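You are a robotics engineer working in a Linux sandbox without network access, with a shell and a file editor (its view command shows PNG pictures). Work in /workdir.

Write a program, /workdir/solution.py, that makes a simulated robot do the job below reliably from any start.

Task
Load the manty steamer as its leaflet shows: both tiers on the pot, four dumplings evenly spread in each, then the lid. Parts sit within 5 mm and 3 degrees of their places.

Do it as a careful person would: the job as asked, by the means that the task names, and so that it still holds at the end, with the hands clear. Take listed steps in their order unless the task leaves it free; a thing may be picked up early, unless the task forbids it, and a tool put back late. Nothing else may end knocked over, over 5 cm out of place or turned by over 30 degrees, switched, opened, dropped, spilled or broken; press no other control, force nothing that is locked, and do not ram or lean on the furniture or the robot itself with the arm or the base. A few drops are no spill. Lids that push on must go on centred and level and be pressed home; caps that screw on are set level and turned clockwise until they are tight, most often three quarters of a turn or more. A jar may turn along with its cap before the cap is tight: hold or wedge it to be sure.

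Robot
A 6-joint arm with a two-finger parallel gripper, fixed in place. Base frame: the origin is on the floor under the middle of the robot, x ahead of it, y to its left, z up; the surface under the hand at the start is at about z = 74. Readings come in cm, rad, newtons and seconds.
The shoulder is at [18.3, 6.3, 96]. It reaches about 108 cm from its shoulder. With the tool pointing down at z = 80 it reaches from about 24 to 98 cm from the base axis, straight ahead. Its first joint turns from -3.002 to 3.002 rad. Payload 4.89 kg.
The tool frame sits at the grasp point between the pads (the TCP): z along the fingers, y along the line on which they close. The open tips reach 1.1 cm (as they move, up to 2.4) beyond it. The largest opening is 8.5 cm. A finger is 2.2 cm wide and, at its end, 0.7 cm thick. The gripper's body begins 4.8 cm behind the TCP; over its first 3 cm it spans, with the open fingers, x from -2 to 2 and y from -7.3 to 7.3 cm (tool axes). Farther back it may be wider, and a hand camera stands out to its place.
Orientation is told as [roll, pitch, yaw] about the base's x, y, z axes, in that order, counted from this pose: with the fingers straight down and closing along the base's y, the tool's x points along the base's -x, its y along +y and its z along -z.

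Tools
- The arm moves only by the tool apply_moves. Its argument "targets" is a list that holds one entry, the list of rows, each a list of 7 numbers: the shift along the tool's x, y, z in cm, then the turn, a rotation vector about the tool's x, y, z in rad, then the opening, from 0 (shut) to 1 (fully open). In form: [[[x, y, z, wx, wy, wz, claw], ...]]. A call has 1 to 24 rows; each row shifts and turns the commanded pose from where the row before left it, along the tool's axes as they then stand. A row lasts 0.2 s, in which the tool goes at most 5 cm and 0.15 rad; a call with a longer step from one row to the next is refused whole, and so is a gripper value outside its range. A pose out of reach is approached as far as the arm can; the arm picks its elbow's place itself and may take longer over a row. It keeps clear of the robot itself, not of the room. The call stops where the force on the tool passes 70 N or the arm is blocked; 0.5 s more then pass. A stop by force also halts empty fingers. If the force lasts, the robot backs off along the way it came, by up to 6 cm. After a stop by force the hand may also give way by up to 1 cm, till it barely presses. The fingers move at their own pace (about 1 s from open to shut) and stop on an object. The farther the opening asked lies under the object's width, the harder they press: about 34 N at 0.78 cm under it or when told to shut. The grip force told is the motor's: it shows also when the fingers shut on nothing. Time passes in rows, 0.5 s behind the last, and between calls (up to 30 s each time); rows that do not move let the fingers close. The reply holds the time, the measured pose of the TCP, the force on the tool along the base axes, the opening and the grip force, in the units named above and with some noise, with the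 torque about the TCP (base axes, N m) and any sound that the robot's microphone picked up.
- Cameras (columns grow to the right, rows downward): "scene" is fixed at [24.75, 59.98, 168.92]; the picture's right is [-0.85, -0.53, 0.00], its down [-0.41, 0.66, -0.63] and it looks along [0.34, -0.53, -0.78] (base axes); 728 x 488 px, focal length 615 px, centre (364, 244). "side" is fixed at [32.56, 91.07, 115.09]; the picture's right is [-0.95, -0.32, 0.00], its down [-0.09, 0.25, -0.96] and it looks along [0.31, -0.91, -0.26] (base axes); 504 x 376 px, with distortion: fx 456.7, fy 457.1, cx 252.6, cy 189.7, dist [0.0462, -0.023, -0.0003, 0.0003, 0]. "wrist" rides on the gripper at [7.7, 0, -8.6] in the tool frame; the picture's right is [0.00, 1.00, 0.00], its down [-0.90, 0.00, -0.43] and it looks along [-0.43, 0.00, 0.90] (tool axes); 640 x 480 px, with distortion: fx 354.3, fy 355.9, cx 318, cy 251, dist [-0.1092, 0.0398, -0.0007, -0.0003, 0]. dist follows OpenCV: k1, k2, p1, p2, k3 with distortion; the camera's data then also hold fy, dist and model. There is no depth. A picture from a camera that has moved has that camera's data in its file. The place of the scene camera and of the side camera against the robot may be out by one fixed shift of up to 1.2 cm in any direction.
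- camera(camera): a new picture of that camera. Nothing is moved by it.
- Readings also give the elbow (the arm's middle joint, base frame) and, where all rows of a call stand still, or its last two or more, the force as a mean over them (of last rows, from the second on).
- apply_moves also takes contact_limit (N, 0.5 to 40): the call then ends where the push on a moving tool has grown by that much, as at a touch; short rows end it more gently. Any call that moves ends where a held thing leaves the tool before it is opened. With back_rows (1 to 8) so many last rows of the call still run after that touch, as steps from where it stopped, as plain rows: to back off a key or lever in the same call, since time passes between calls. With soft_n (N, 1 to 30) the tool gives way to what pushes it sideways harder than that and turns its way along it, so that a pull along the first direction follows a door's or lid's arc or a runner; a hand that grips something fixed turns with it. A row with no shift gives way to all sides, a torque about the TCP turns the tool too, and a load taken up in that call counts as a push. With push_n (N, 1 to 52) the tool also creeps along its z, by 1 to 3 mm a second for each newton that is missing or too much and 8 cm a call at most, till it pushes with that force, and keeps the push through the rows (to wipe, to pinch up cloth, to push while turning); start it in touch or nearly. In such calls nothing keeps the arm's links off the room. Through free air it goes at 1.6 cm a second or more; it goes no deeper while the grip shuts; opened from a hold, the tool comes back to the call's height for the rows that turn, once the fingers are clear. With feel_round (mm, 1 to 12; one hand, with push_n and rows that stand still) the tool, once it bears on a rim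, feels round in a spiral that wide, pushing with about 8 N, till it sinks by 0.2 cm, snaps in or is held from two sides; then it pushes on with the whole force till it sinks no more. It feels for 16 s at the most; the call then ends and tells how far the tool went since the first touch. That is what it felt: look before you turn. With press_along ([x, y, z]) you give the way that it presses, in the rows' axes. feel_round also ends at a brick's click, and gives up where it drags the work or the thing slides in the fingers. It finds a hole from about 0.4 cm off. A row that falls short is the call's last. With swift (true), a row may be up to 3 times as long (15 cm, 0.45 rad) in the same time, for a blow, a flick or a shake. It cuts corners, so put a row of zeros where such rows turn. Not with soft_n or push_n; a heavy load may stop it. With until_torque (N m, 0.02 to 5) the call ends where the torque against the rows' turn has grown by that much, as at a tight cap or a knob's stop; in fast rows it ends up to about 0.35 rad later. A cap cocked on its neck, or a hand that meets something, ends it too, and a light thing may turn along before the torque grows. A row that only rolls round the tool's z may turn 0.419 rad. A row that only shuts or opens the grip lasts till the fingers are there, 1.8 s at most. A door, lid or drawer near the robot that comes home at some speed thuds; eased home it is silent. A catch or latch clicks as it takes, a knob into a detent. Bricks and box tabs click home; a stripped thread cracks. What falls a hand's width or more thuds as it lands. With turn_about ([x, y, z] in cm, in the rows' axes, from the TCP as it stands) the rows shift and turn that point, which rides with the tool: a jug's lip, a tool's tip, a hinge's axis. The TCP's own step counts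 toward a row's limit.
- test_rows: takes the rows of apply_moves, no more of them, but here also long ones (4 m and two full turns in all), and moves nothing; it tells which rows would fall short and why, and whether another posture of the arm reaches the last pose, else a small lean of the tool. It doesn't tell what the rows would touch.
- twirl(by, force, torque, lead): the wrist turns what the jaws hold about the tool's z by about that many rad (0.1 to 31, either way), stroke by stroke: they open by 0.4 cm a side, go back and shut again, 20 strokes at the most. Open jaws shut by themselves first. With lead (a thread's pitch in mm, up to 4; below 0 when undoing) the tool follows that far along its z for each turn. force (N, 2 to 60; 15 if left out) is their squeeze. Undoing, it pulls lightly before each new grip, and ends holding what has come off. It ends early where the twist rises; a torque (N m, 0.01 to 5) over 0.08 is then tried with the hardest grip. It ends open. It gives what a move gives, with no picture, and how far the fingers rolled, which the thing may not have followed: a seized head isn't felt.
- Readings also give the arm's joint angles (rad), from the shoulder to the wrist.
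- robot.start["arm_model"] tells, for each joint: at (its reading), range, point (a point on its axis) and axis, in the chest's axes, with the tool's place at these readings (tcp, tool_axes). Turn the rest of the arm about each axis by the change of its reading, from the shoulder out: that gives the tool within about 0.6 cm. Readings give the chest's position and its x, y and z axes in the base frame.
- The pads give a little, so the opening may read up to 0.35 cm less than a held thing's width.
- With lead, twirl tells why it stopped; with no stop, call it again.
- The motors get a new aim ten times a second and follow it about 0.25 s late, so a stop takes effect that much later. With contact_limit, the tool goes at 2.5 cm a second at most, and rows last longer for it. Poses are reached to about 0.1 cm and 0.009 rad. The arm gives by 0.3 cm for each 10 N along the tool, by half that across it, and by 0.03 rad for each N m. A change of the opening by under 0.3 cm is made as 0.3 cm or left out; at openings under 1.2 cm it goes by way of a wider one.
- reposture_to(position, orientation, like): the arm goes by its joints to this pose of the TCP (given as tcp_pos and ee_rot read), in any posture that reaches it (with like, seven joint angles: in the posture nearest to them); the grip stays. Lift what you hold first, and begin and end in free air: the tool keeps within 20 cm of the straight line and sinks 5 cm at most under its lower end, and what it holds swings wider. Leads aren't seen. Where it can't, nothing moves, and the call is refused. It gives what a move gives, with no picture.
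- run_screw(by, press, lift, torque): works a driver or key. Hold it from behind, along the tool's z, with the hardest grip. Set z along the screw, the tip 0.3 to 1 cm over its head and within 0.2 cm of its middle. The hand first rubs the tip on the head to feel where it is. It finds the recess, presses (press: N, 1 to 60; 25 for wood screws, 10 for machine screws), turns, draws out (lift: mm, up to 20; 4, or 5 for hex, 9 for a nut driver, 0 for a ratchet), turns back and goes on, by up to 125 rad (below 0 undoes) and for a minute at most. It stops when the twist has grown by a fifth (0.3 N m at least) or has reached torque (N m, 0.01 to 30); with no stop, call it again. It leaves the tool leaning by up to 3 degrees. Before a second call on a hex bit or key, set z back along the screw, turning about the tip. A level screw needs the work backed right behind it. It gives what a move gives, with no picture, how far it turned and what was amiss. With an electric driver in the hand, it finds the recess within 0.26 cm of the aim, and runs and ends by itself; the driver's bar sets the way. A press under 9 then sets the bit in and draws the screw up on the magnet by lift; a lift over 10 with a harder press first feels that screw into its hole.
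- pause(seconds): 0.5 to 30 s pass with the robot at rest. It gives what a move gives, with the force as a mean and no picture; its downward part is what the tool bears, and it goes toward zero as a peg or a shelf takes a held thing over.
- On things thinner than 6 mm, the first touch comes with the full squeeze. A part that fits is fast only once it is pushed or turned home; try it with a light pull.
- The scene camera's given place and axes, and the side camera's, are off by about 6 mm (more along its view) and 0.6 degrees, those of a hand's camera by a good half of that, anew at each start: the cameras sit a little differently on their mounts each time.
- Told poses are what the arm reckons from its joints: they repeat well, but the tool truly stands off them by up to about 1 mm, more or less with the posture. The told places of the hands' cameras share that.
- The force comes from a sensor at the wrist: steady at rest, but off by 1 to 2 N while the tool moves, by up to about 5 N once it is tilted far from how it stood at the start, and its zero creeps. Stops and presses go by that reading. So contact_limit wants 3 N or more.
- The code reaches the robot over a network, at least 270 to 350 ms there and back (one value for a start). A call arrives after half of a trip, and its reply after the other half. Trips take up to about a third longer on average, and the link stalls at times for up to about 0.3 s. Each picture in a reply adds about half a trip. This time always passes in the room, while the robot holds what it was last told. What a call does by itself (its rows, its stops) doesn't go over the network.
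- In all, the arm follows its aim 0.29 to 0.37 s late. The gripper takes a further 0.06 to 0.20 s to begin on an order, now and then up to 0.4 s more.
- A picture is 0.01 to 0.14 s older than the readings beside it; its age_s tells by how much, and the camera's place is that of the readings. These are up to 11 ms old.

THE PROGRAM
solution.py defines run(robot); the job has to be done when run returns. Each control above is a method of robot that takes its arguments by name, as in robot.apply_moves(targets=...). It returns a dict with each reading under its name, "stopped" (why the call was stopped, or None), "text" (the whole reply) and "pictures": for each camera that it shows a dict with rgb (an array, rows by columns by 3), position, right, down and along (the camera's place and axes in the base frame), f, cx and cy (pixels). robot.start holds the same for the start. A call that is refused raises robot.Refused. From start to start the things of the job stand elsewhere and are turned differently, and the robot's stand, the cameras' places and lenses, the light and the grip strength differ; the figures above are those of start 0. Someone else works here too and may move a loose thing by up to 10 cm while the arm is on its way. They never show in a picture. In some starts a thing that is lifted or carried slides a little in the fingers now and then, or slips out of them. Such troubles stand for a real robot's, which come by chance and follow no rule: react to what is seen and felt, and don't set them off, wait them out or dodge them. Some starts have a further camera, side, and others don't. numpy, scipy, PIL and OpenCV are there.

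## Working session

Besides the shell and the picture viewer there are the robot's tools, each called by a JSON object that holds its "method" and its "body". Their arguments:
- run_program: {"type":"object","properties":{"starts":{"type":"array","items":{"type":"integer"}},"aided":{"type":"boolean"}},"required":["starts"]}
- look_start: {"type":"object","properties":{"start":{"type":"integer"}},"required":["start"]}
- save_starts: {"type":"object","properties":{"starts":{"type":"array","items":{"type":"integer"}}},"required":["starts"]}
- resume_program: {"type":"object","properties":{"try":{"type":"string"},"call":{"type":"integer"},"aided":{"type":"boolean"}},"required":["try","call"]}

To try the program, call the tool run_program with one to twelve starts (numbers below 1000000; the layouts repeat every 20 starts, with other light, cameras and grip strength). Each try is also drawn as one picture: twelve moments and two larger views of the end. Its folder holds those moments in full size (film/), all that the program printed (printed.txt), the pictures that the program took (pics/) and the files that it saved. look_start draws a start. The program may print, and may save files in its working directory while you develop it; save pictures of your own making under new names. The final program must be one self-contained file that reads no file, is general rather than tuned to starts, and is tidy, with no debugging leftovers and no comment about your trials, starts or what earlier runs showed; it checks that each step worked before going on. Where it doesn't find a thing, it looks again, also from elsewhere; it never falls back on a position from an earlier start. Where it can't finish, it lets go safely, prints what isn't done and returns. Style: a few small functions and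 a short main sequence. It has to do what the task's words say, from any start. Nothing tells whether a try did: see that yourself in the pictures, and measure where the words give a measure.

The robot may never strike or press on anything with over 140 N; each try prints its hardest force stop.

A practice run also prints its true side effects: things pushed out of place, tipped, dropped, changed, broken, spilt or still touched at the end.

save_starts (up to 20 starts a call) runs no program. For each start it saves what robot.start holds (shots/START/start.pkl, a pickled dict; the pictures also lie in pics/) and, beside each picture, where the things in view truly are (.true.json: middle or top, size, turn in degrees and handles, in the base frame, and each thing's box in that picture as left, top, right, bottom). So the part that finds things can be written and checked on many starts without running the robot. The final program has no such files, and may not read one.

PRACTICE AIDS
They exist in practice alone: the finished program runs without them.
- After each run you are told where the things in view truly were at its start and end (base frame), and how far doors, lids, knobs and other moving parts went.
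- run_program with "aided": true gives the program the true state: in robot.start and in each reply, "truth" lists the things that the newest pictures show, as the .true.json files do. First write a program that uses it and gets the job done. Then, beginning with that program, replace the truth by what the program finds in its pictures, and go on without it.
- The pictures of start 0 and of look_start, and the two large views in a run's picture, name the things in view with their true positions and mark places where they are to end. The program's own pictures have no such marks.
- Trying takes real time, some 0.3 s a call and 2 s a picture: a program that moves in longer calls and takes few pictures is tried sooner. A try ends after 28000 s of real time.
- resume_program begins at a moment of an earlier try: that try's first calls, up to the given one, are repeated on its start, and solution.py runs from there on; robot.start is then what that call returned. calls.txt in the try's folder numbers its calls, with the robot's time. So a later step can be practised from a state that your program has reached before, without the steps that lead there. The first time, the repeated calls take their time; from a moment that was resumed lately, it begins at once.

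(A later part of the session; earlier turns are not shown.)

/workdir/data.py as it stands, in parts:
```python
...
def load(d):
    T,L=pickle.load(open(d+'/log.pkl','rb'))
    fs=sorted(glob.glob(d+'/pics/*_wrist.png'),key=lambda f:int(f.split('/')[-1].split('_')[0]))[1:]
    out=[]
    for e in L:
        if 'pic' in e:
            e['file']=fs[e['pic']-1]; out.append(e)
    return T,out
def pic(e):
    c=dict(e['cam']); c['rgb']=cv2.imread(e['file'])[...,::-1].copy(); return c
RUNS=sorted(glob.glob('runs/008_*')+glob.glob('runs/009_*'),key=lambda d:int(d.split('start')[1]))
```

```bash
cd /workdir; ls; cat collect.py; cat data.py; cat an4.py
```

```text
an1.py
an2.py
an3.py
an4.py
collect.py
data.py
lib0.py
pics
runs
shots
showlog.py
solution.py
start0
v
import numpy as np, pickle
from scipy.spatial.transform import Rotation as Rot
R0 = np.diag([-1.0, 1.0, -1.0])
def rot(yaw=0., pitch=0., roll=0.):
    return Rot.from_euler('xyz', [roll, pitch, yaw]).as_matrix() @ R0
def wrap(a, per=2*np.pi): return (a+per/2)%per-per/2
class Arm:
    def __init__(s, robot):
        s.r = robot; s.last = robot.start; s.claw = 1.0; s.p, s.R = s.pose(); s.log=[]; s.goal=rot(); s.npic=0; s.truth=robot.start['truth']
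    def pose(s):
        e = s.last['ee_rot']
        return np.array(s.last['tcp_pos'], float), rot(e[2], e[1], e[0])
    def note(s, tag, r, **kw):
        s.truth=r.get('truth')
        s.log.append(dict(tag=tag, read={k:v for k,v in s.last.items() if k not in ('pictures','truth')}, truth=r.get('truth'), cmd=(s.p.copy(), s.R.copy()), claw=s.claw, **kw))
    def go(s, p, R=None, step=4.5, turn=0.14, tag='go', **kw):
        p=np.array(p,float); R = s.goal if R is None else R
        rv = Rot.from_matrix(s.R.T @ R).as_rotvec()
        n = max(1, int(np.ceil(max(np.linalg.norm(p - s.p) / step, np.linalg.norm(rv) / turn))))
        rows=[]; Q=s.R
        for i in range(n):
            rows.append([float(x) for x in [*(Q.T @ (p - s.p) / n), *(rv / n), s.claw]]); Q = Q @ Rot.from_rotvec(rv / n).as_matrix()
        for i in range(0, n, 24):
            s.last = s.r.apply_moves(targets=[rows[i:i + 24]], **kw)
            if s.last['stopped']: break
        if s.last['stopped']:
            if 'as much as was asked' in s.last['stopped']:
                d=p-s.p; s.p=s.p+d*((s.pose()[0]-s.p)@d)/(d@d)
            else:
                print('STOP',tag,s.last['t'],s.last['stopped']); s.p,s.R=s.pose()
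        else:
            mp,mR=s.pose(); e=Rot.from_matrix(mR@R.T).as_rotvec()
            if 'out of reach' in s.last['text'] or np.linalg.norm(mp-p)>0.6: print('SHORT',tag,p,mp); s.p,s.R=mp,mR
            else: s.p,s.R=p+0.4*(mp-p),Rot.from_rotvec(0.3*e).as_matrix()@R
        s.goal=R
        s.note(tag,s.last)
    def grip(s, claw):
        s.claw = claw
        s.last = s.r.apply_moves(targets=[[[0, 0, 0, 0, 0, 0, claw]]]); s.note('grip',s.last)
    def shot(s, tag, **kw):
        r=s.r.camera(camera='wrist'); s.npic+=1
        s.note(tag,r,pic=s.npic,cam={k:v for k,v in r['pictures']['wrist'].items() if k!='rgb'},**kw)
    def view(s, target, dist, yaw=0., pitch=0.44, roll=0., up=0.):
        R=rot(yaw,pitch,roll); d=R@np.array([-0.43,0,0.903])+up*(R@np.array([0.903,0,0.43]))
        s.go(np.array(target)-d*dist-R@np.array([7.7,0,-8.6]),R)
def run(robot):
    a = Arm(robot)
    try: job(a)
    finally: pickle.dump((robot.start['truth'],a.log),open('log.pkl','wb'))

def job(a):
    def find(name): return [t for t in a.truth if name in t['name'] and 'board' not in t['name'] and 'centre' in t]
    def near(name,c):
        l=[t for t in find(name) if np.linalg.norm(np.array(t['centre'][:len(c)])-c)<11]
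        return min(l,key=lambda t:np.linalg.norm(np.array(t['centre'][:len(c)])-c)) if l else None
    def hover(c,z,tag,yaw=0.,fw=1.5):
        a.go([*a.p[:2],max(a.p[2],safe)]); a.go([c[0]+fw*np.cos(yaw),c[1]+fw*np.sin(yaw),max(z,safe)],rot(yaw))
        if z<safe: a.go([*a.p[:2],z])
        a.shot(tag)
    safe=90
    pot=find('steamer pot')[0]; tiers=sorted(find('steamer tier'),key=lambda t:t['centre'][0]); dumps=find('frozen'); lid=find('steamer lid')[0]
    a.go([a.p[0],a.p[1],112])
    for y in (-48,-18,12):
        a.go([48,y,118],rot(0)); a.shot('survey')
    c=np.array(tiers[0]['centre'][:2]); az=np.arctan2(c[1],c[0])
    for yaw,pit,roll,d,up in [(0,0.4,0,27,0.15),(-1.4,0.1,0,26,0.15),(1.2,0.3,0.25,30,0.2),(0,0.2,-0.35,25,0.15)]:
        a.view([*c,74.3],d+3,yaw+az-0.2,pit,roll,up); a.shot('calib')
    for lev,t in enumerate(tiers):
        top=82.5+4.6*lev; safe=top+8
        hover(pot['centre'],top+19,'stack'); pot=near('steamer pot',pot['centre'][:2]) or pot
        for attempt in range(3):
            hover(t['centre'],79.6+19,'tier'); t=near('steamer tier',t['centre']) or t
            c=np.array(t['centre'][:2]); ty=np.radians(t['yaw'])
            ang=np.radians(130 if lev==1 else 50 if c[0]<45 else 135)
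            yaw=-0.3+wrap(ang-np.pi/2+0.3,np.pi); g=c+8.9*np.array([np.cos(ang),np.sin(ang)])
            a.claw=0.3
            a.go([*g,94],rot(yaw)); a.go([*g,84]); a.shot('tpre')
            t2=near('steamer tier',t['centre'])
            if t2 is None or np.linalg.norm(np.array(t2['centre'][:2])-c)>0.3:
                print('tier moved',t,t2); t=t2 or t; a.go([*g,98]); a.claw=1; continue
            a.go([*g,78.9],contact_limit=8); a.grip(0); a.shot('tgrip')
            z=78.9+7.5+4.6*lev
            a.go([*g,z+4],step=3,tag='tlift'); a.shot('tlift')
            pc=np.array(pot['centre'][:2]); py=np.radians(pot['yaw'])
            d=wrap(py-ty,np.pi)
            if not -2.3<yaw+d<1.6: d-=np.sign(d)*np.pi
            u=np.array([np.cos(ang+d),np.sin(ang+d)])
            a.go([*(pc-7*u),z+10],rot(yaw+d),step=3,tag='tcarry'); a.shot('tcarry')
            pot=near('steamer pot',pc) or pot; pc=np.array(pot['centre'][:2]); g2=pc+8.9*u
            a.go([*g2,z+3],step=3,tag='tover'); a.shot('tover')
            if a.last['finger_gap']<0.2: print('tier lost'); hover(pc,115,'lost'); return
            a.go([*g2,z-0.5],step=0.5,contact_limit=5,tag='tset'); a.grip(0.3); a.go([*g2,z+8]); break
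        a.claw=1; safe=top+4.6+6
        hover(pc,top+4.6+18,'stack')
        floor=81.9+4.6*lev
        for k in range(4):
            t=dumps.pop(0); a.claw=1
            hover(t['centre'],safe,'dtop',fw=4); t=near('frozen',t['centre']) or t
            c=np.array(t['centre'][:2]); a.claw=0.8
            yw=np.arctan2(*(pc-c)[::-1]); yw=float(np.clip(yw,-1,0.9))
            a.go([*c,safe],rot(yw)); a.go([*c,84]); a.shot('dpre'); t2=near('frozen',t['centre']) or t
            if np.linalg.norm(np.array(t2['centre'][:2])-c)>0.3: print('dumpling moved',t,t2); t=t2; c=np.array(t['centre'][:2]); a.go([*c,84])
            a.go([*c,t['centre'][2]+0.8],contact_limit=6); a.grip(0.)
            a.go([*c,floor+12],tag='dlift')
            pot=near('steamer pot',pc) or pot; pc=np.array(pot['centre'][:2]); py=np.radians(pot['yaw'])
            ang=py+np.pi/4+k*np.pi/2; yaw=wrap(ang,np.pi); q=pc+4.67*np.array([np.cos(ang),np.sin(ang)])
            a.go([*q,floor+12],rot(yaw),tag='dcarry'); a.shot('dover')
            if a.last['finger_gap']<2: print('dumpling lost'); a.claw=1; hover((q+c)/2,115,'lost'); continue
            a.go([*q,floor+4.5]); a.go([*q,floor+1.8],step=0.4,contact_limit=4,tag='dset')
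            a.grip(0.68); a.go([*q,floor+12])
            if k in (1,3): a.claw=1; hover(pc,top+4.6+15,'stack')
    hover(lid['centre'],96,'lid',fw=0); lid=near('steamer lid',lid['centre']) or lid
    c=np.array(lid['centre'][:2]); a.claw=0.7
    a.go([*c,86]); a.shot('lpre'); lid=near('steamer lid',lid['centre']) or lid; c=np.array(lid['centre'][:2]); a.go([*c,86])
    a.go([*c,80.2],contact_limit=6); a.grip(0); a.shot('lgrip')
    a.go([*c,101],step=3,tag='llift'); a.go([*pc,101],step=3,tag='lcarry'); a.shot('lover')
    a.go([*pc,96],step=0.5,contact_limit=8,tag='lset'); a.grip(0.7); a.go([*pc,106]); a.claw=1; hover(pc,112,'end')
import pickle,glob,cv2,numpy as np
from scipy.spatial.transform import Rotation as Rot
R0 = np.diag([-1.0, 1.0, -1.0])
def load(d):
    T,L=pickle.load(open(d+'/log.pkl','rb'))
    fs=sorted(glob.glob(d+'/pics/*_wrist.png'),key=lambda f:int(f.split('/')[-1].split('_')[0]))[1:]
    out=[]
    for e in L:
        if 'pic' in e:
            e['file']=fs[e['pic']-1]; out.append(e)
    return T,out
def pic(e):
    c=dict(e['cam']); c['rgb']=cv2.imread(e['file'])[...,::-1].copy(); return c
RUNS=sorted(glob.glob('runs/008_*')+glob.glob('runs/009_*'),key=lambda d:int(d.split('start')[1]))
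from data import *
np.set_printoptions(precision=3,suppress=True,linewidth=200)
for s in range(6):
    d=pickle.load(open(f'shots/{s}/start.pkl','rb')); c=d['pictures']['wrist']; R=Rot.from_euler('xyz',d['ee_rot']).as_matrix()@R0
    print(R.T@(c['position']-d['tcp_pos']),R.T@c['right'],R.T@c['along'])
def rays(c,px):
    K=np.array([[c['f'],0,c['cx']],[0,c['fy'],c['cy']],[0,0,1]])
    u=cv2.undistortPointsIter(np.array(px,float).reshape(-1,1,2),K,np.array(c['dist']),None,None,(3,20,1e-6)).reshape(-1,2)
    return u[:,:1]*c['right']+u[:,1:]*c['down']+c['along']
def spots(c):
    g=np.log(cv2.cvtColor(c['rgb'],cv2.COLOR_RGB2GRAY).astype(np.float32)+10)
    g=cv2.GaussianBlur(g,(0,0),0.8)
    bh=cv2.morphologyEx(g,cv2.MORPH_BLACKHAT,cv2.getStructuringElement(cv2.MORPH_ELLIPSE,(13,13)))
    n,lab,st,cen=cv2.connectedComponentsWithStats((bh>0.35).astype(np.uint8))
    return cen[1:][(st[1:,4]>12)&(st[1:,4]<90)&(st[1:,2]<12)&(st[1:,3]<12)]
for d in RUNS[:3]:
    T,E=load(d); e=E[3]; c=pic(e); t=min([t for t in e['truth'] if t['name']=='steamer tier'],key=lambda t:t['centre'][0])
    r=rays(c,spots(c)); P=c['position']+r*((74.3-c['position'][2])/r[:,2:]); P=P[:,:2]
    P=P[np.linalg.norm(P-t['centre'][:2],axis=1)<8.4]; m=P.mean(0); P-=m
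    rr=np.linalg.norm(P,axis=1); an=(np.degrees(np.arctan2(P[:,1],P[:,0]))-t['yaw'])%360
    print(d,len(P),m-t['centre'][:2],t['yaw'])
    o=np.argsort(rr); grp=np.split(o,np.where(np.diff(rr[o])>0.4)[0]+1)
    for g in grp:
        n=len(g); print('  r %.3f n %d phase %.2f'%(rr[g].mean(),n,np.degrees(np.angle(np.exp(1j*np.radians(an[g])*n).sum()))/n),np.sort(an[g])[:4])
```

```bash
cd /workdir; ls runs; ls runs/009_start2 | head; ls runs/009_start2/pics | head -5; ls shots/0 shots/0/pics; cat shots/0/pics/*scene*.true.json | head -c 2500; cat shots/0/pics/000_scene.json
```

```text
002_start6
003_start6
004_start6
005_start0
006_start1
006_start10
006_start11
006_start12
006_start13
006_start2
006_start3
006_start4
006_start5
006_start7
006_start8
006_start9
007_start4
008_start1
009_start10
009_start11
009_start12
009_start13
009_start14
009_start2
009_start3
009_start4
009_start5
009_start7
009_start8
009_start9
calls.txt
film
film.png
log.pkl
pics
printed.txt
solution.py
000_scene.json
000_scene.png
000_side.json
000_side.png
000_wrist.json
shots/0:
pics
start.pkl

shots/0/pics:
000_scene.json
000_scene.png
000_scene.true.json
000_side.json
000_side.png
000_side.true.json
000_wrist.json
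000_wrist.png
000_wrist.true.json
{"time_s": 0.0, "things": [{"name": "steamer pot", "centre": [52.6, -13.4, 78.2], "size": [23.8, 18.3, 8.5], "yaw": -88.0, "tilt": 0, "foot_top_z": [74.0, 82.5], "box": [393, 179, 491, 280]}, {"name": "steamer tier", "centre": [42.0, 12.5, 76.8], "size": [23.8, 18.3, 5.6], "yaw": -90.0, "tilt": 0, "foot_top_z": [74.0, 79.6], "box": [369, 301, 481, 424]}, {"name": "frozen dumpling", "centre": [46.0, -31.0, 76.9], "size": [4.6, 4.6, 3.4], "yaw": -87.0, "tilt": 0, "foot_top_z": [75.2, 78.6], "box": [495, 185, 518, 205]}, {"name": "frozen dumpling", "centre": [47.4, -39.5, 76.9], "size": [4.6, 4.6, 3.4], "yaw": 44.0, "tilt": 0, "foot_top_z": [75.2, 78.6], "box": [506, 158, 528, 178]}, {"name": "frozen dumpling", "centre": [44.6, -47.2, 76.9], "size": [4.6, 4.6, 3.4], "yaw": -176.0, "tilt": 0, "foot_top_z": [75.2, 78.6], "box": [531, 143, 553, 161]}, {"name": "frozen dumpling", "centre": [47.1, -57.6, 76.9], "size": [4.6, 4.6, 3.4], "yaw": -157.0, "tilt": 0, "foot_top_z": [75.2, 78.6], "box": [539, 113, 560, 131]}, {"name": "steamer tier", "centre": [63.0, 12.5, 76.8], "size": [23.8, 18.3, 5.6], "yaw": -90.0, "tilt": 0, "foot_top_z": [74.0, 79.6], "box": [267, 251, 372, 360]}, {"name": "frozen dumpling", "centre": [37.7, -27.1, 76.3], "size": [4.6, 4.6, 3.4], "yaw": 52.0, "tilt": 31, "foot_top_z": [73.2, 79.4], "box": [525, 212, 549, 235]}, {"name": "frozen dumpling", "centre": [31.3, -39.3, 76.3], "size": [4.6, 4.6, 3.4], "yaw": 96.0, "tilt": 31, "foot_top_z": [73.5, 79.1], "box": [576, 187, 597, 209]}, {"name": "frozen dumpling", "centre": [36.8, -47.2, 76.9], "size": [4.6, 4.6, 3.4], "yaw": 12.0, "tilt": 0, "foot_top_z": [75.2, 78.6], "box": [565, 155, 587, 175]}, {"name": "frozen dumpling", "centre": [33.4, -54.6, 76.9], "size": [4.6, 4.6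, 3.4], "yaw": 36.0, "tilt": 0, "foot_top_z": [75.2, 78.6], "box": [591, 142, 614, 160]}, {"name": "steamer lid", "centre": [63.7, -36.8, 76.9], "size": [18.4, 18.4, 5.8], "yaw": -88.0, "tilt": 0, "foot_top_z": [74.0, 79.7], "box": [402, 125, 485, 182]}, {"name": "dumpling board", "centre": [40.7, -43.5, 74.6], "size": [30.0, 16.0, 1.2], "yaw": -90.0, "tilt": 0, "foot_top_z": [74.0, 75.2], "box": [490, 127, 602, 233]}]}{"position": [24.75, 59.98, 168.92], "right": [-0.8462, -0.5329, 0.0], "down": [-0.414, 0.6575, -0.6295], "along": [0.3354, -0.5327, -0.777], "f": 614.9, "cx": 364.0, "cy": 244.0, "age_s": 0.051}
```

```bash
cd /workdir; cat > mont.py <<'EOF'
import sys,cv2,numpy as np
from data import *
def mont(ims,cols,name,scale=1.0):
    ims=[cv2.resize(i,None,fx=scale,fy=scale,interpolation=cv2.INTER_AREA) if scale!=1 else i for i in ims]
    while len(ims)%cols: ims.append(np.zeros_like(ims[0]))
    cv2.imwrite('v/'+name+'.png',np.vstack([np.hstack(ims[i:i+cols]) for i in range(0,len(ims),cols)])[...,::-1])
if __name__=='__main__':
    T,E=load(sys.argv[1]); ims=[]
    for i in map(int,sys.argv[2].split(',')):
        im=pic(E[i])['rgb']; cv2.putText(im,f"{i} {E[i]['tag']}",(5,20),0,0.6,(255,0,0),2); ims.append(im)
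    mont(ims,3,'m',float(sys.argv[3]) if len(sys.argv)>3 else 1)
EOF
python mont.py runs/009_start2 0,1,2,3,7,8,9,10,12,13,14,15 0.8
```

```text
(no output)
```

View /workdir/v/m.png

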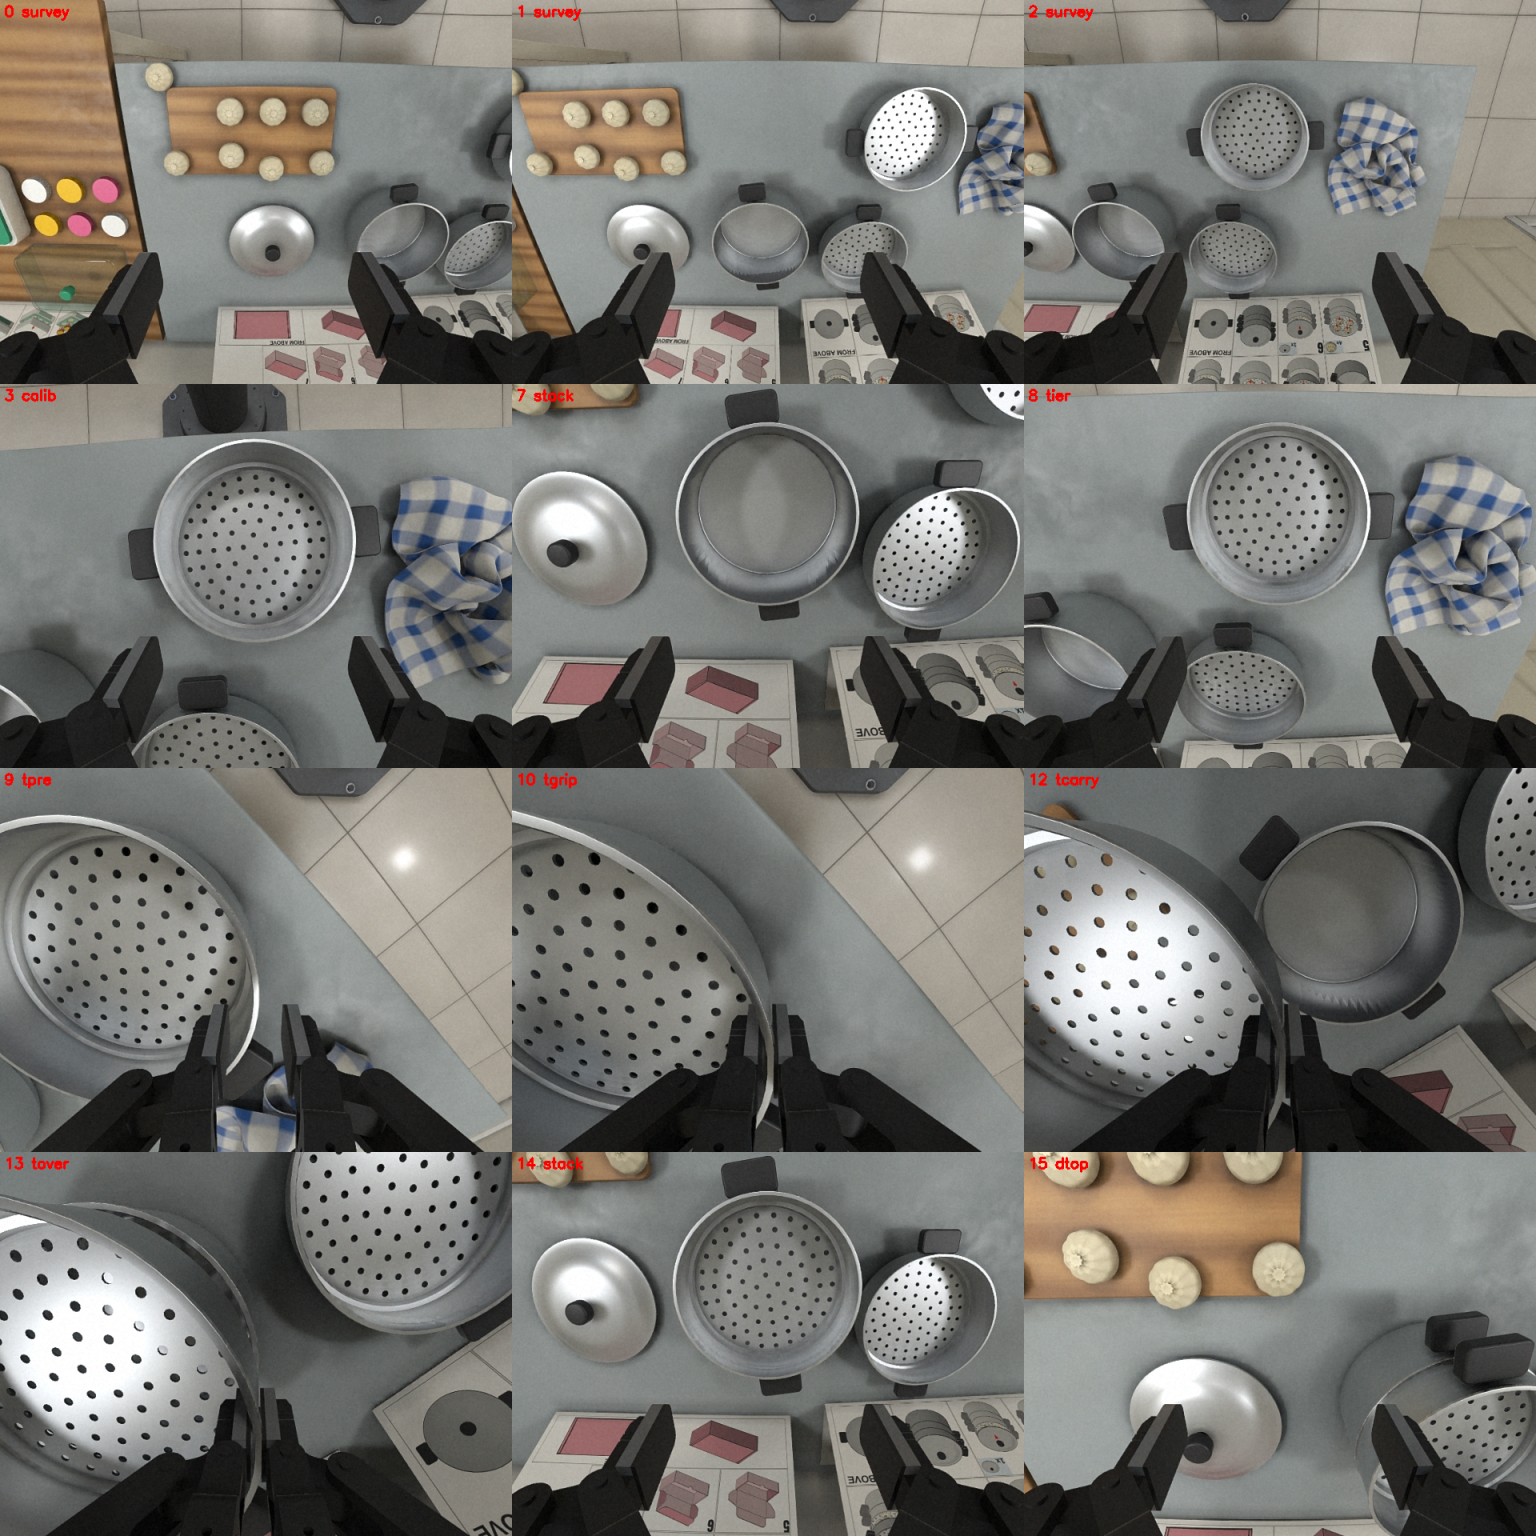

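```bash
cd /workdir; python mont.py runs/009_start2 16,17,21,28,36,49,50,51,52,53,54,55 0.8
```

```text
(no output)
```

View /workdir/v/m.png

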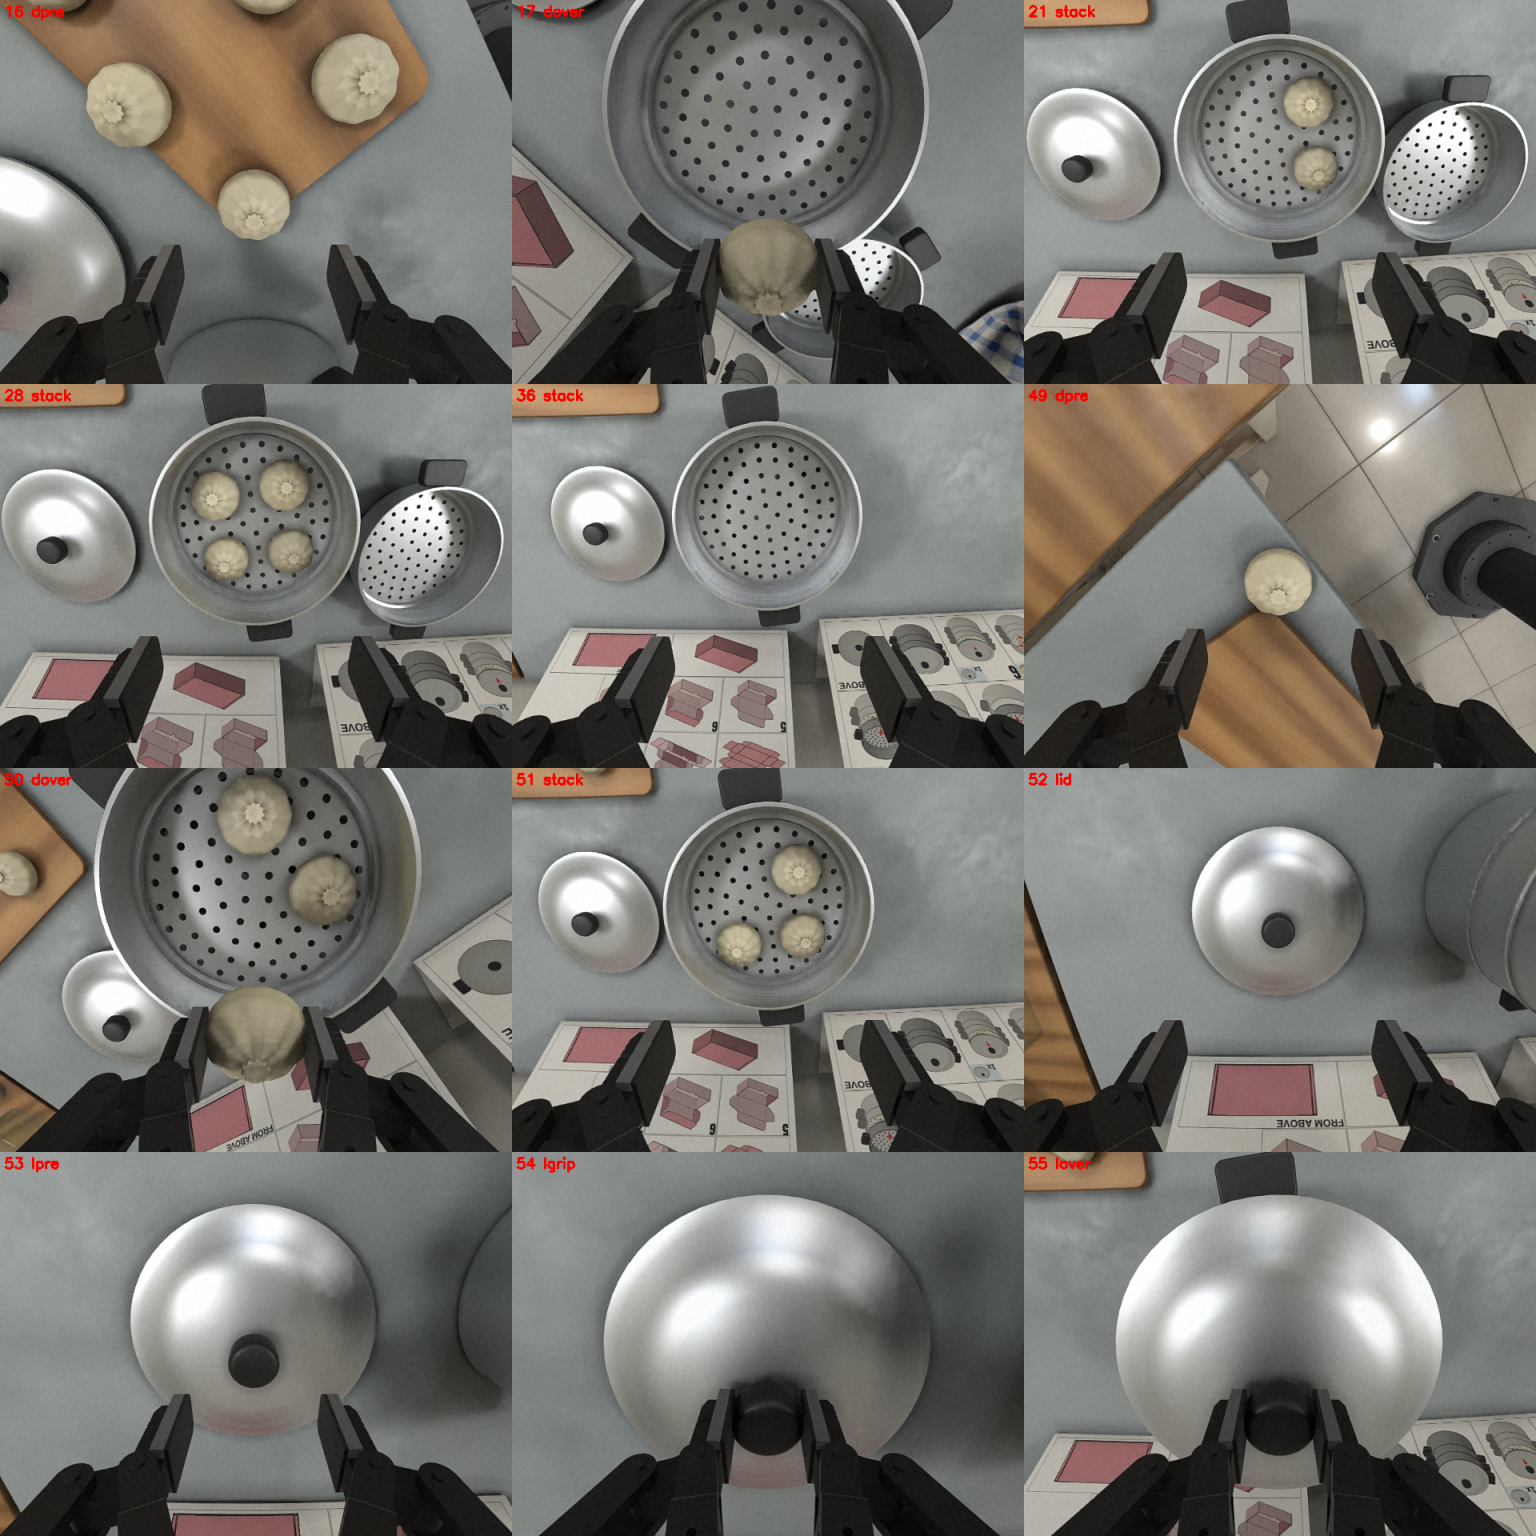

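```bash
cd /workdir; cat > p1.py <<'EOF'
from data import *
from scipy.optimize import least_squares
from scipy.spatial import cKDTree
np.set_printoptions(precision=3,suppress=True,linewidth=200)
def pose(p=(0,0,0),rv=(0,0,0)):
    T=np.eye(4); T[:3,:3]=Rot.from_rotvec(rv).as_matrix(); T[:3,3]=p; return T
def ap(T,P): return np.asarray(P)@T[:3,:3].T+T[:3,3]
class View:
    def __init__(s,c,mount=np.eye(4)):
        s.rgb=c['rgb']; s.told=pose(c['position']); s.told[:3,:3]=Rot.from_matrix(np.column_stack([c['right'],c['down'],c['along']])).as_matrix()
        s.pose=s.told@mount; s.K=np.array([[c['f'],0,c['cx']],[0,c['fy'],c['cy']],[0,0,1]]); s.dist=np.array(c['dist'])
        s.g=np.log(cv2.cvtColor(c['rgb'],cv2.COLOR_RGB2GRAY).astype(np.float32)+10)
    def norm(s,px):
        u=cv2.undistortPointsIter(np.array(px,float).reshape(-1,1,2),s.K,s.dist,None,None,(3,20,1e-6)).reshape(-1,2)
        return np.c_[u,np.ones(len(u))]
    def pix(s,P):
        q=ap(np.linalg.inv(s.pose),P); sh=q.shape; q=q.reshape(-1,3)
        return cv2.projectPoints(q,np.zeros(3),np.zeros(3),s.K,s.dist)[0].reshape(*sh[:-1],2)
def plane(cam,n,T):
    M=np.linalg.inv(T)@cam; d=n@M[:3,:3].T
    return (M[:3,3]-d*(M[2,3]/d[:,2:]))[:,:2]
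def spots(v):
    g=cv2.GaussianBlur(v.g,(0,0),0.8)
    bh=cv2.morphologyEx(g,cv2.MORPH_BLACKHAT,cv2.getStructuringElement(cv2.MORPH_ELLIPSE,(13,13)))
    n,lab,st,cen=cv2.connectedComponentsWithStats((bh>0.35).astype(np.uint8))
    return cen[1:][(st[1:,4]>12)&(st[1:,4]<90)&(st[1:,2]<12)&(st[1:,3]<12)]
N=[4,10,16,22,26]
def pattern(rs): return np.array([[r*np.cos(a),r*np.sin(a)] for r,n in zip(rs,N) for a in np.arange(n)*2*np.pi/n])
def match(v,T,rs):
    n=v.norm(spots(v)); P=plane(v.pose,n,T); tree=cKDTree(pattern(rs)); k=np.linalg.norm(P,axis=1)<9; n,P=n[k],P[k]
    g=np.arange(-1,1.01,0.1); best=max(((np.clip(0.4-tree.query(P+[a,b])[0],0,1).sum(),a,b) for a in g for b in g))
    d,i=tree.query(P+best[1:]); return n[d<0.45],i[d<0.45]
if __name__=='__main__':
  out={}
  for d in RUNS:
    T,E=load(d); t=min([t for t in E[3]['truth'] if t['name']=='steamer tier'],key=lambda t:t['centre'][0])
    V=[View(pic(e)) for e in E[3:7]+[E[8]]]; rs0=np.array([1.2,2.8,4.4,6,7.4]); x0=np.r_[t['centre'][:2],74.3,np.radians(t['yaw'])]
    M=[match(v,pose(x0[:3],[0,0,x0[3]]),rs0) for v in V]
    def res(x):
        Tt=pose(x[6:9],[0,0,x[9]]); pat=pattern(x[10:15]); m=pose(x[:3],x[3:6])
        return np.concatenate([(plane(v.told@m,n,Tt)-pat[i]).ravel() for v,(n,i) in zip(V,M)])
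    r=least_squares(res,np.r_[np.zeros(6),x0,rs0],loss='soft_l1',f_scale=0.03); x=r.x
    print(d[-7:],[len(m[1]) for m in M],'rms %.3f'%np.sqrt(np.mean(r.fun**2)),x[:3],np.degrees(x[3:6]),'pos',x[6:9]-x0[:3],'%.2f'%np.degrees(x[9]-x0[3]),x[10:])
EOF
python p1.py; python an2.py runs/009_start{2,3,4,5,7} 2>&1 | head -40
```

```text
_start1 [78, 78, 78, 78, 78] rms 0.010 [ 0.306 -0.13   0.134] [-0.117  0.004  0.08 ] pos [ 0.085  0.07  -0.057] 0.13 [1.189 2.787 4.379 5.974 7.368]
_start2 [78, 78, 78, 78, 78] rms 0.011 [-0.141 -0.221 -0.425] [0.161 0.238 0.447] pos [ 0.015  0.034 -0.024] -0.25 [1.2   2.801 4.403 6.005 7.406]
_start3 [78, 78, 78, 78, 78] rms 0.012 [0.081 0.163 1.164] [-0.012  0.307  0.15 ] pos [-0.037  0.083 -0.068] -0.39 [1.207 2.811 4.419 6.027 7.433]
_start4 [78, 78, 78, 78, 78] rms 0.011 [-0.167  0.086 -0.019] [-0.129  0.158  0.016] pos [ 0.043  0.014 -0.055] 0.50 [1.192 2.787 4.381 5.974 7.366]
_start5 [78, 78, 78, 78, 78] rms 0.014 [0.231 0.081 0.118] [ 0.101 -0.456  0.851] pos [-0.09   0.13  -0.047] -0.84 [1.188 2.77  4.354 5.936 7.325]
_start7 [78, 78, 78, 78, 78] rms 0.012 [-0.315  0.137  0.747] [-0.568 -0.134 -0.091] pos [-0.102  0.019 -0.03 ] 0.25 [1.197 2.793 4.391 5.989 7.385]
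_start8 [78, 78, 78, 78, 78] rms 0.009 [-0.071 -0.189  0.566] [-0.023  0.064  0.396] pos [ 0.061  0.027 -0.032] -0.87 [1.194 2.786 4.375 5.968 7.36 ]
_start9 [78, 78, 78, 78, 78] rms 0.010 [-0.149 -0.154  1.033] [ 0.128 -0.149 -0.064] pos [-0.111 -0.071 -0.009] 0.45 [1.191 2.778 4.364 5.952 7.339]
start10 [78, 78, 78, 78, 78] rms 0.011 [-0.083 -0.036 -0.253] [-0.039 -0.199 -0.39 ] pos [-0.071  0.021 -0.145] -0.14 [1.195 2.792 4.39  5.984 7.384]
start11 [78, 78, 78, 78, 78] rms 0.011 [ 0.071 -0.06   0.318] [-0.408 -0.175 -0.728] pos [ 0.071 -0.022 -0.083] 0.26 [1.202 2.799 4.397 5.999 7.399]
start12 [78, 78, 78, 78, 78] rms 0.010 [-0.14   0.035 -0.751] [ 0.014  0.448 -0.574] pos [-0.073  0.036 -0.068] 0.24 [1.206 2.809 4.417 6.025 7.431]
start13 [78, 78, 78, 78, 78] rms 0.009 [ 0.175 -0.043 -0.388] [ 0.194  0.015 -0.002] pos [ 0.075 -0.046 -0.051] 0.46 [1.199 2.805 4.407 6.009 7.414]
start14 [78, 78, 78, 78, 78] rms 0.011 [ 0.007 -0.186  1.052] [-0.315 -0.168  0.624] pos [-0.03  -0.021 -0.025] -0.49 [1.191 2.782 4.374 5.964 7.352]
== runs/009_start2
== runs/009_start3
== runs/009_start4
   frozen dumpling 148.3 dlift -> dcarry [-0.02  0.    0.8 ] -> [-0.03  0.03  0.81] yaw -2.3 tilt 0 0 gap 4.56 4.51
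== runs/009_start5
== runs/009_start7
   steamer tier 44.5 tgrip -> tlift [-0.05 -8.85  2.15] -> [-0.06 -8.8   2.36] yaw 2.9 tilt 0 1 gap 0.49 0.46
```

```bash
cd /workdir; cat > p2.py <<'EOF'
from p1 import *
rs0=np.array([1.2,2.8,4.4,6,7.4]); pat=pattern(rs0); out={}
for d in RUNS:
    T,E=load(d); t=min([t for t in E[3]['truth'] if t['name']=='steamer tier'],key=lambda t:t['centre'][0])
    V=[View(pic(e)) for e in E[3:7]+[E[8]]]; x0=np.r_[t['centre'][:2],74.3,np.radians(t['yaw'])]
    M=[match(v,pose(x0[:3],[0,0,x0[3]]),rs0) for v in V]
    def res(x):
        Tt=pose(x[6:9],[0,0,x[9]]); m=pose(x[:3],x[3:6])
        return np.concatenate([(plane(v.told@m,n,Tt)-pat[i]).ravel() for v,(n,i) in zip(V,M)])
    r=least_squares(res,np.r_[np.zeros(6),x0],loss='soft_l1',f_scale=0.03); x=r.x
    print(d[-7:],'rms %.3f'%np.sqrt(np.mean(r.fun**2)),x[:3],np.degrees(x[3:6]),'pos',x[6:9]-x0[:3],'%.2f'%np.degrees(x[9]-x0[3]))
    out[d]=(pose(x[:3],x[3:6]),x[6:10])
pickle.dump(out,open('mounts.pkl','wb'))
# rim radius vs. height from the calibration views
import matplotlib; matplotlib.use('Agg'); import matplotlib.pyplot as plt
fig,ax=plt.subplots(1,2,figsize=(14,6))
S=0
zs=np.arange(78.6,80.6,0.05); rs=np.arange(8.3,9.8,0.02); th=np.linspace(0,2*np.pi,180,endpoint=False)
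for d in RUNS:
    T,E=load(d); m,x=out[d]
    for e in E[3:7]:
        v=View(pic(e),m); Z,R,A=np.meshgrid(zs,rs,th,indexing='ij')
        px=v.pix(np.stack([x[0]+R*np.cos(A),x[1]+R*np.sin(A),Z+x[2]-74.25],-1)).astype(np.float32)
        I=cv2.remap(v.g,px.reshape(-1,180,2),None,cv2.INTER_LINEAR).reshape(Z.shape)
        S=S+np.gradient(I,axis=1).mean(2)
ax[0].imshow(S,extent=[rs[0],rs[-1],zs[-1],zs[0]],aspect='auto')
k=np.argmax(S.max(1)-S.min(1)); print(zs[k],rs[S[k].argmax()],rs[S[k].argmin()]); ax[1].plot(rs,S[k])
plt.savefig('v/m.png')
EOF
python p2.py
```

```text
_start1 rms 0.011 [ 0.315 -0.152  0.012] [-0.192 -0.01   0.061] pos [ 0.083  0.068 -0.07 ] 0.14
_start2 rms 0.011 [-0.143 -0.217 -0.403] [0.175 0.241 0.449] pos [ 0.015  0.035 -0.022] -0.26
_start3 rms 0.012 [0.075 0.181 1.286] [0.063 0.316 0.172] pos [-0.035  0.085 -0.056] -0.41
_start4 rms 0.012 [-0.161  0.068 -0.147] [-0.2    0.146 -0.   ] pos [ 0.041  0.012 -0.067] 0.52
_start5 rms 0.015 [ 0.249  0.028 -0.178] [-0.081 -0.48   0.806] pos [-0.095  0.126 -0.076] -0.80
_start7 rms 0.012 [-0.312  0.13   0.692] [-0.598 -0.143 -0.095] pos [-0.103  0.017 -0.037] 0.25
_start8 rms 0.010 [-0.061 -0.213  0.414] [-0.112  0.046  0.379] pos [ 0.059  0.024 -0.046] -0.86
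_start9 rms 0.011 [-0.144 -0.193  0.808] [-0.014 -0.156 -0.114] pos [-0.115 -0.076 -0.032] 0.50
start10 rms 0.011 [-0.081 -0.05  -0.321] [-0.083 -0.203 -0.398] pos [-0.072  0.021 -0.151] -0.13
start11 rms 0.011 [ 0.071 -0.062  0.31 ] [-0.413 -0.175 -0.73 ] pos [ 0.071 -0.022 -0.084] 0.26
start12 rms 0.011 [-0.146  0.053 -0.633] [ 0.08  0.46 -0.56] pos [-0.071  0.038 -0.055] 0.23
start13 rms 0.009 [ 0.172 -0.035 -0.34 ] [0.224 0.019 0.007] pos [ 0.075 -0.046 -0.046] 0.45
start14 rms 0.012 [ 0.011 -0.219  0.877] [-0.43  -0.172  0.595] pos [-0.032 -0.024 -0.041] -0.46Traceback (most recent call last):
  File "/workdir/p2.py", line 15, in <module>
    import matplotlib; matplotlib.use('Agg'); import matplotlib.pyplot as plt
    ^^^^^^^^^^^^^^^^^
ModuleNotFoundError: No module named 'matplotlib'
```

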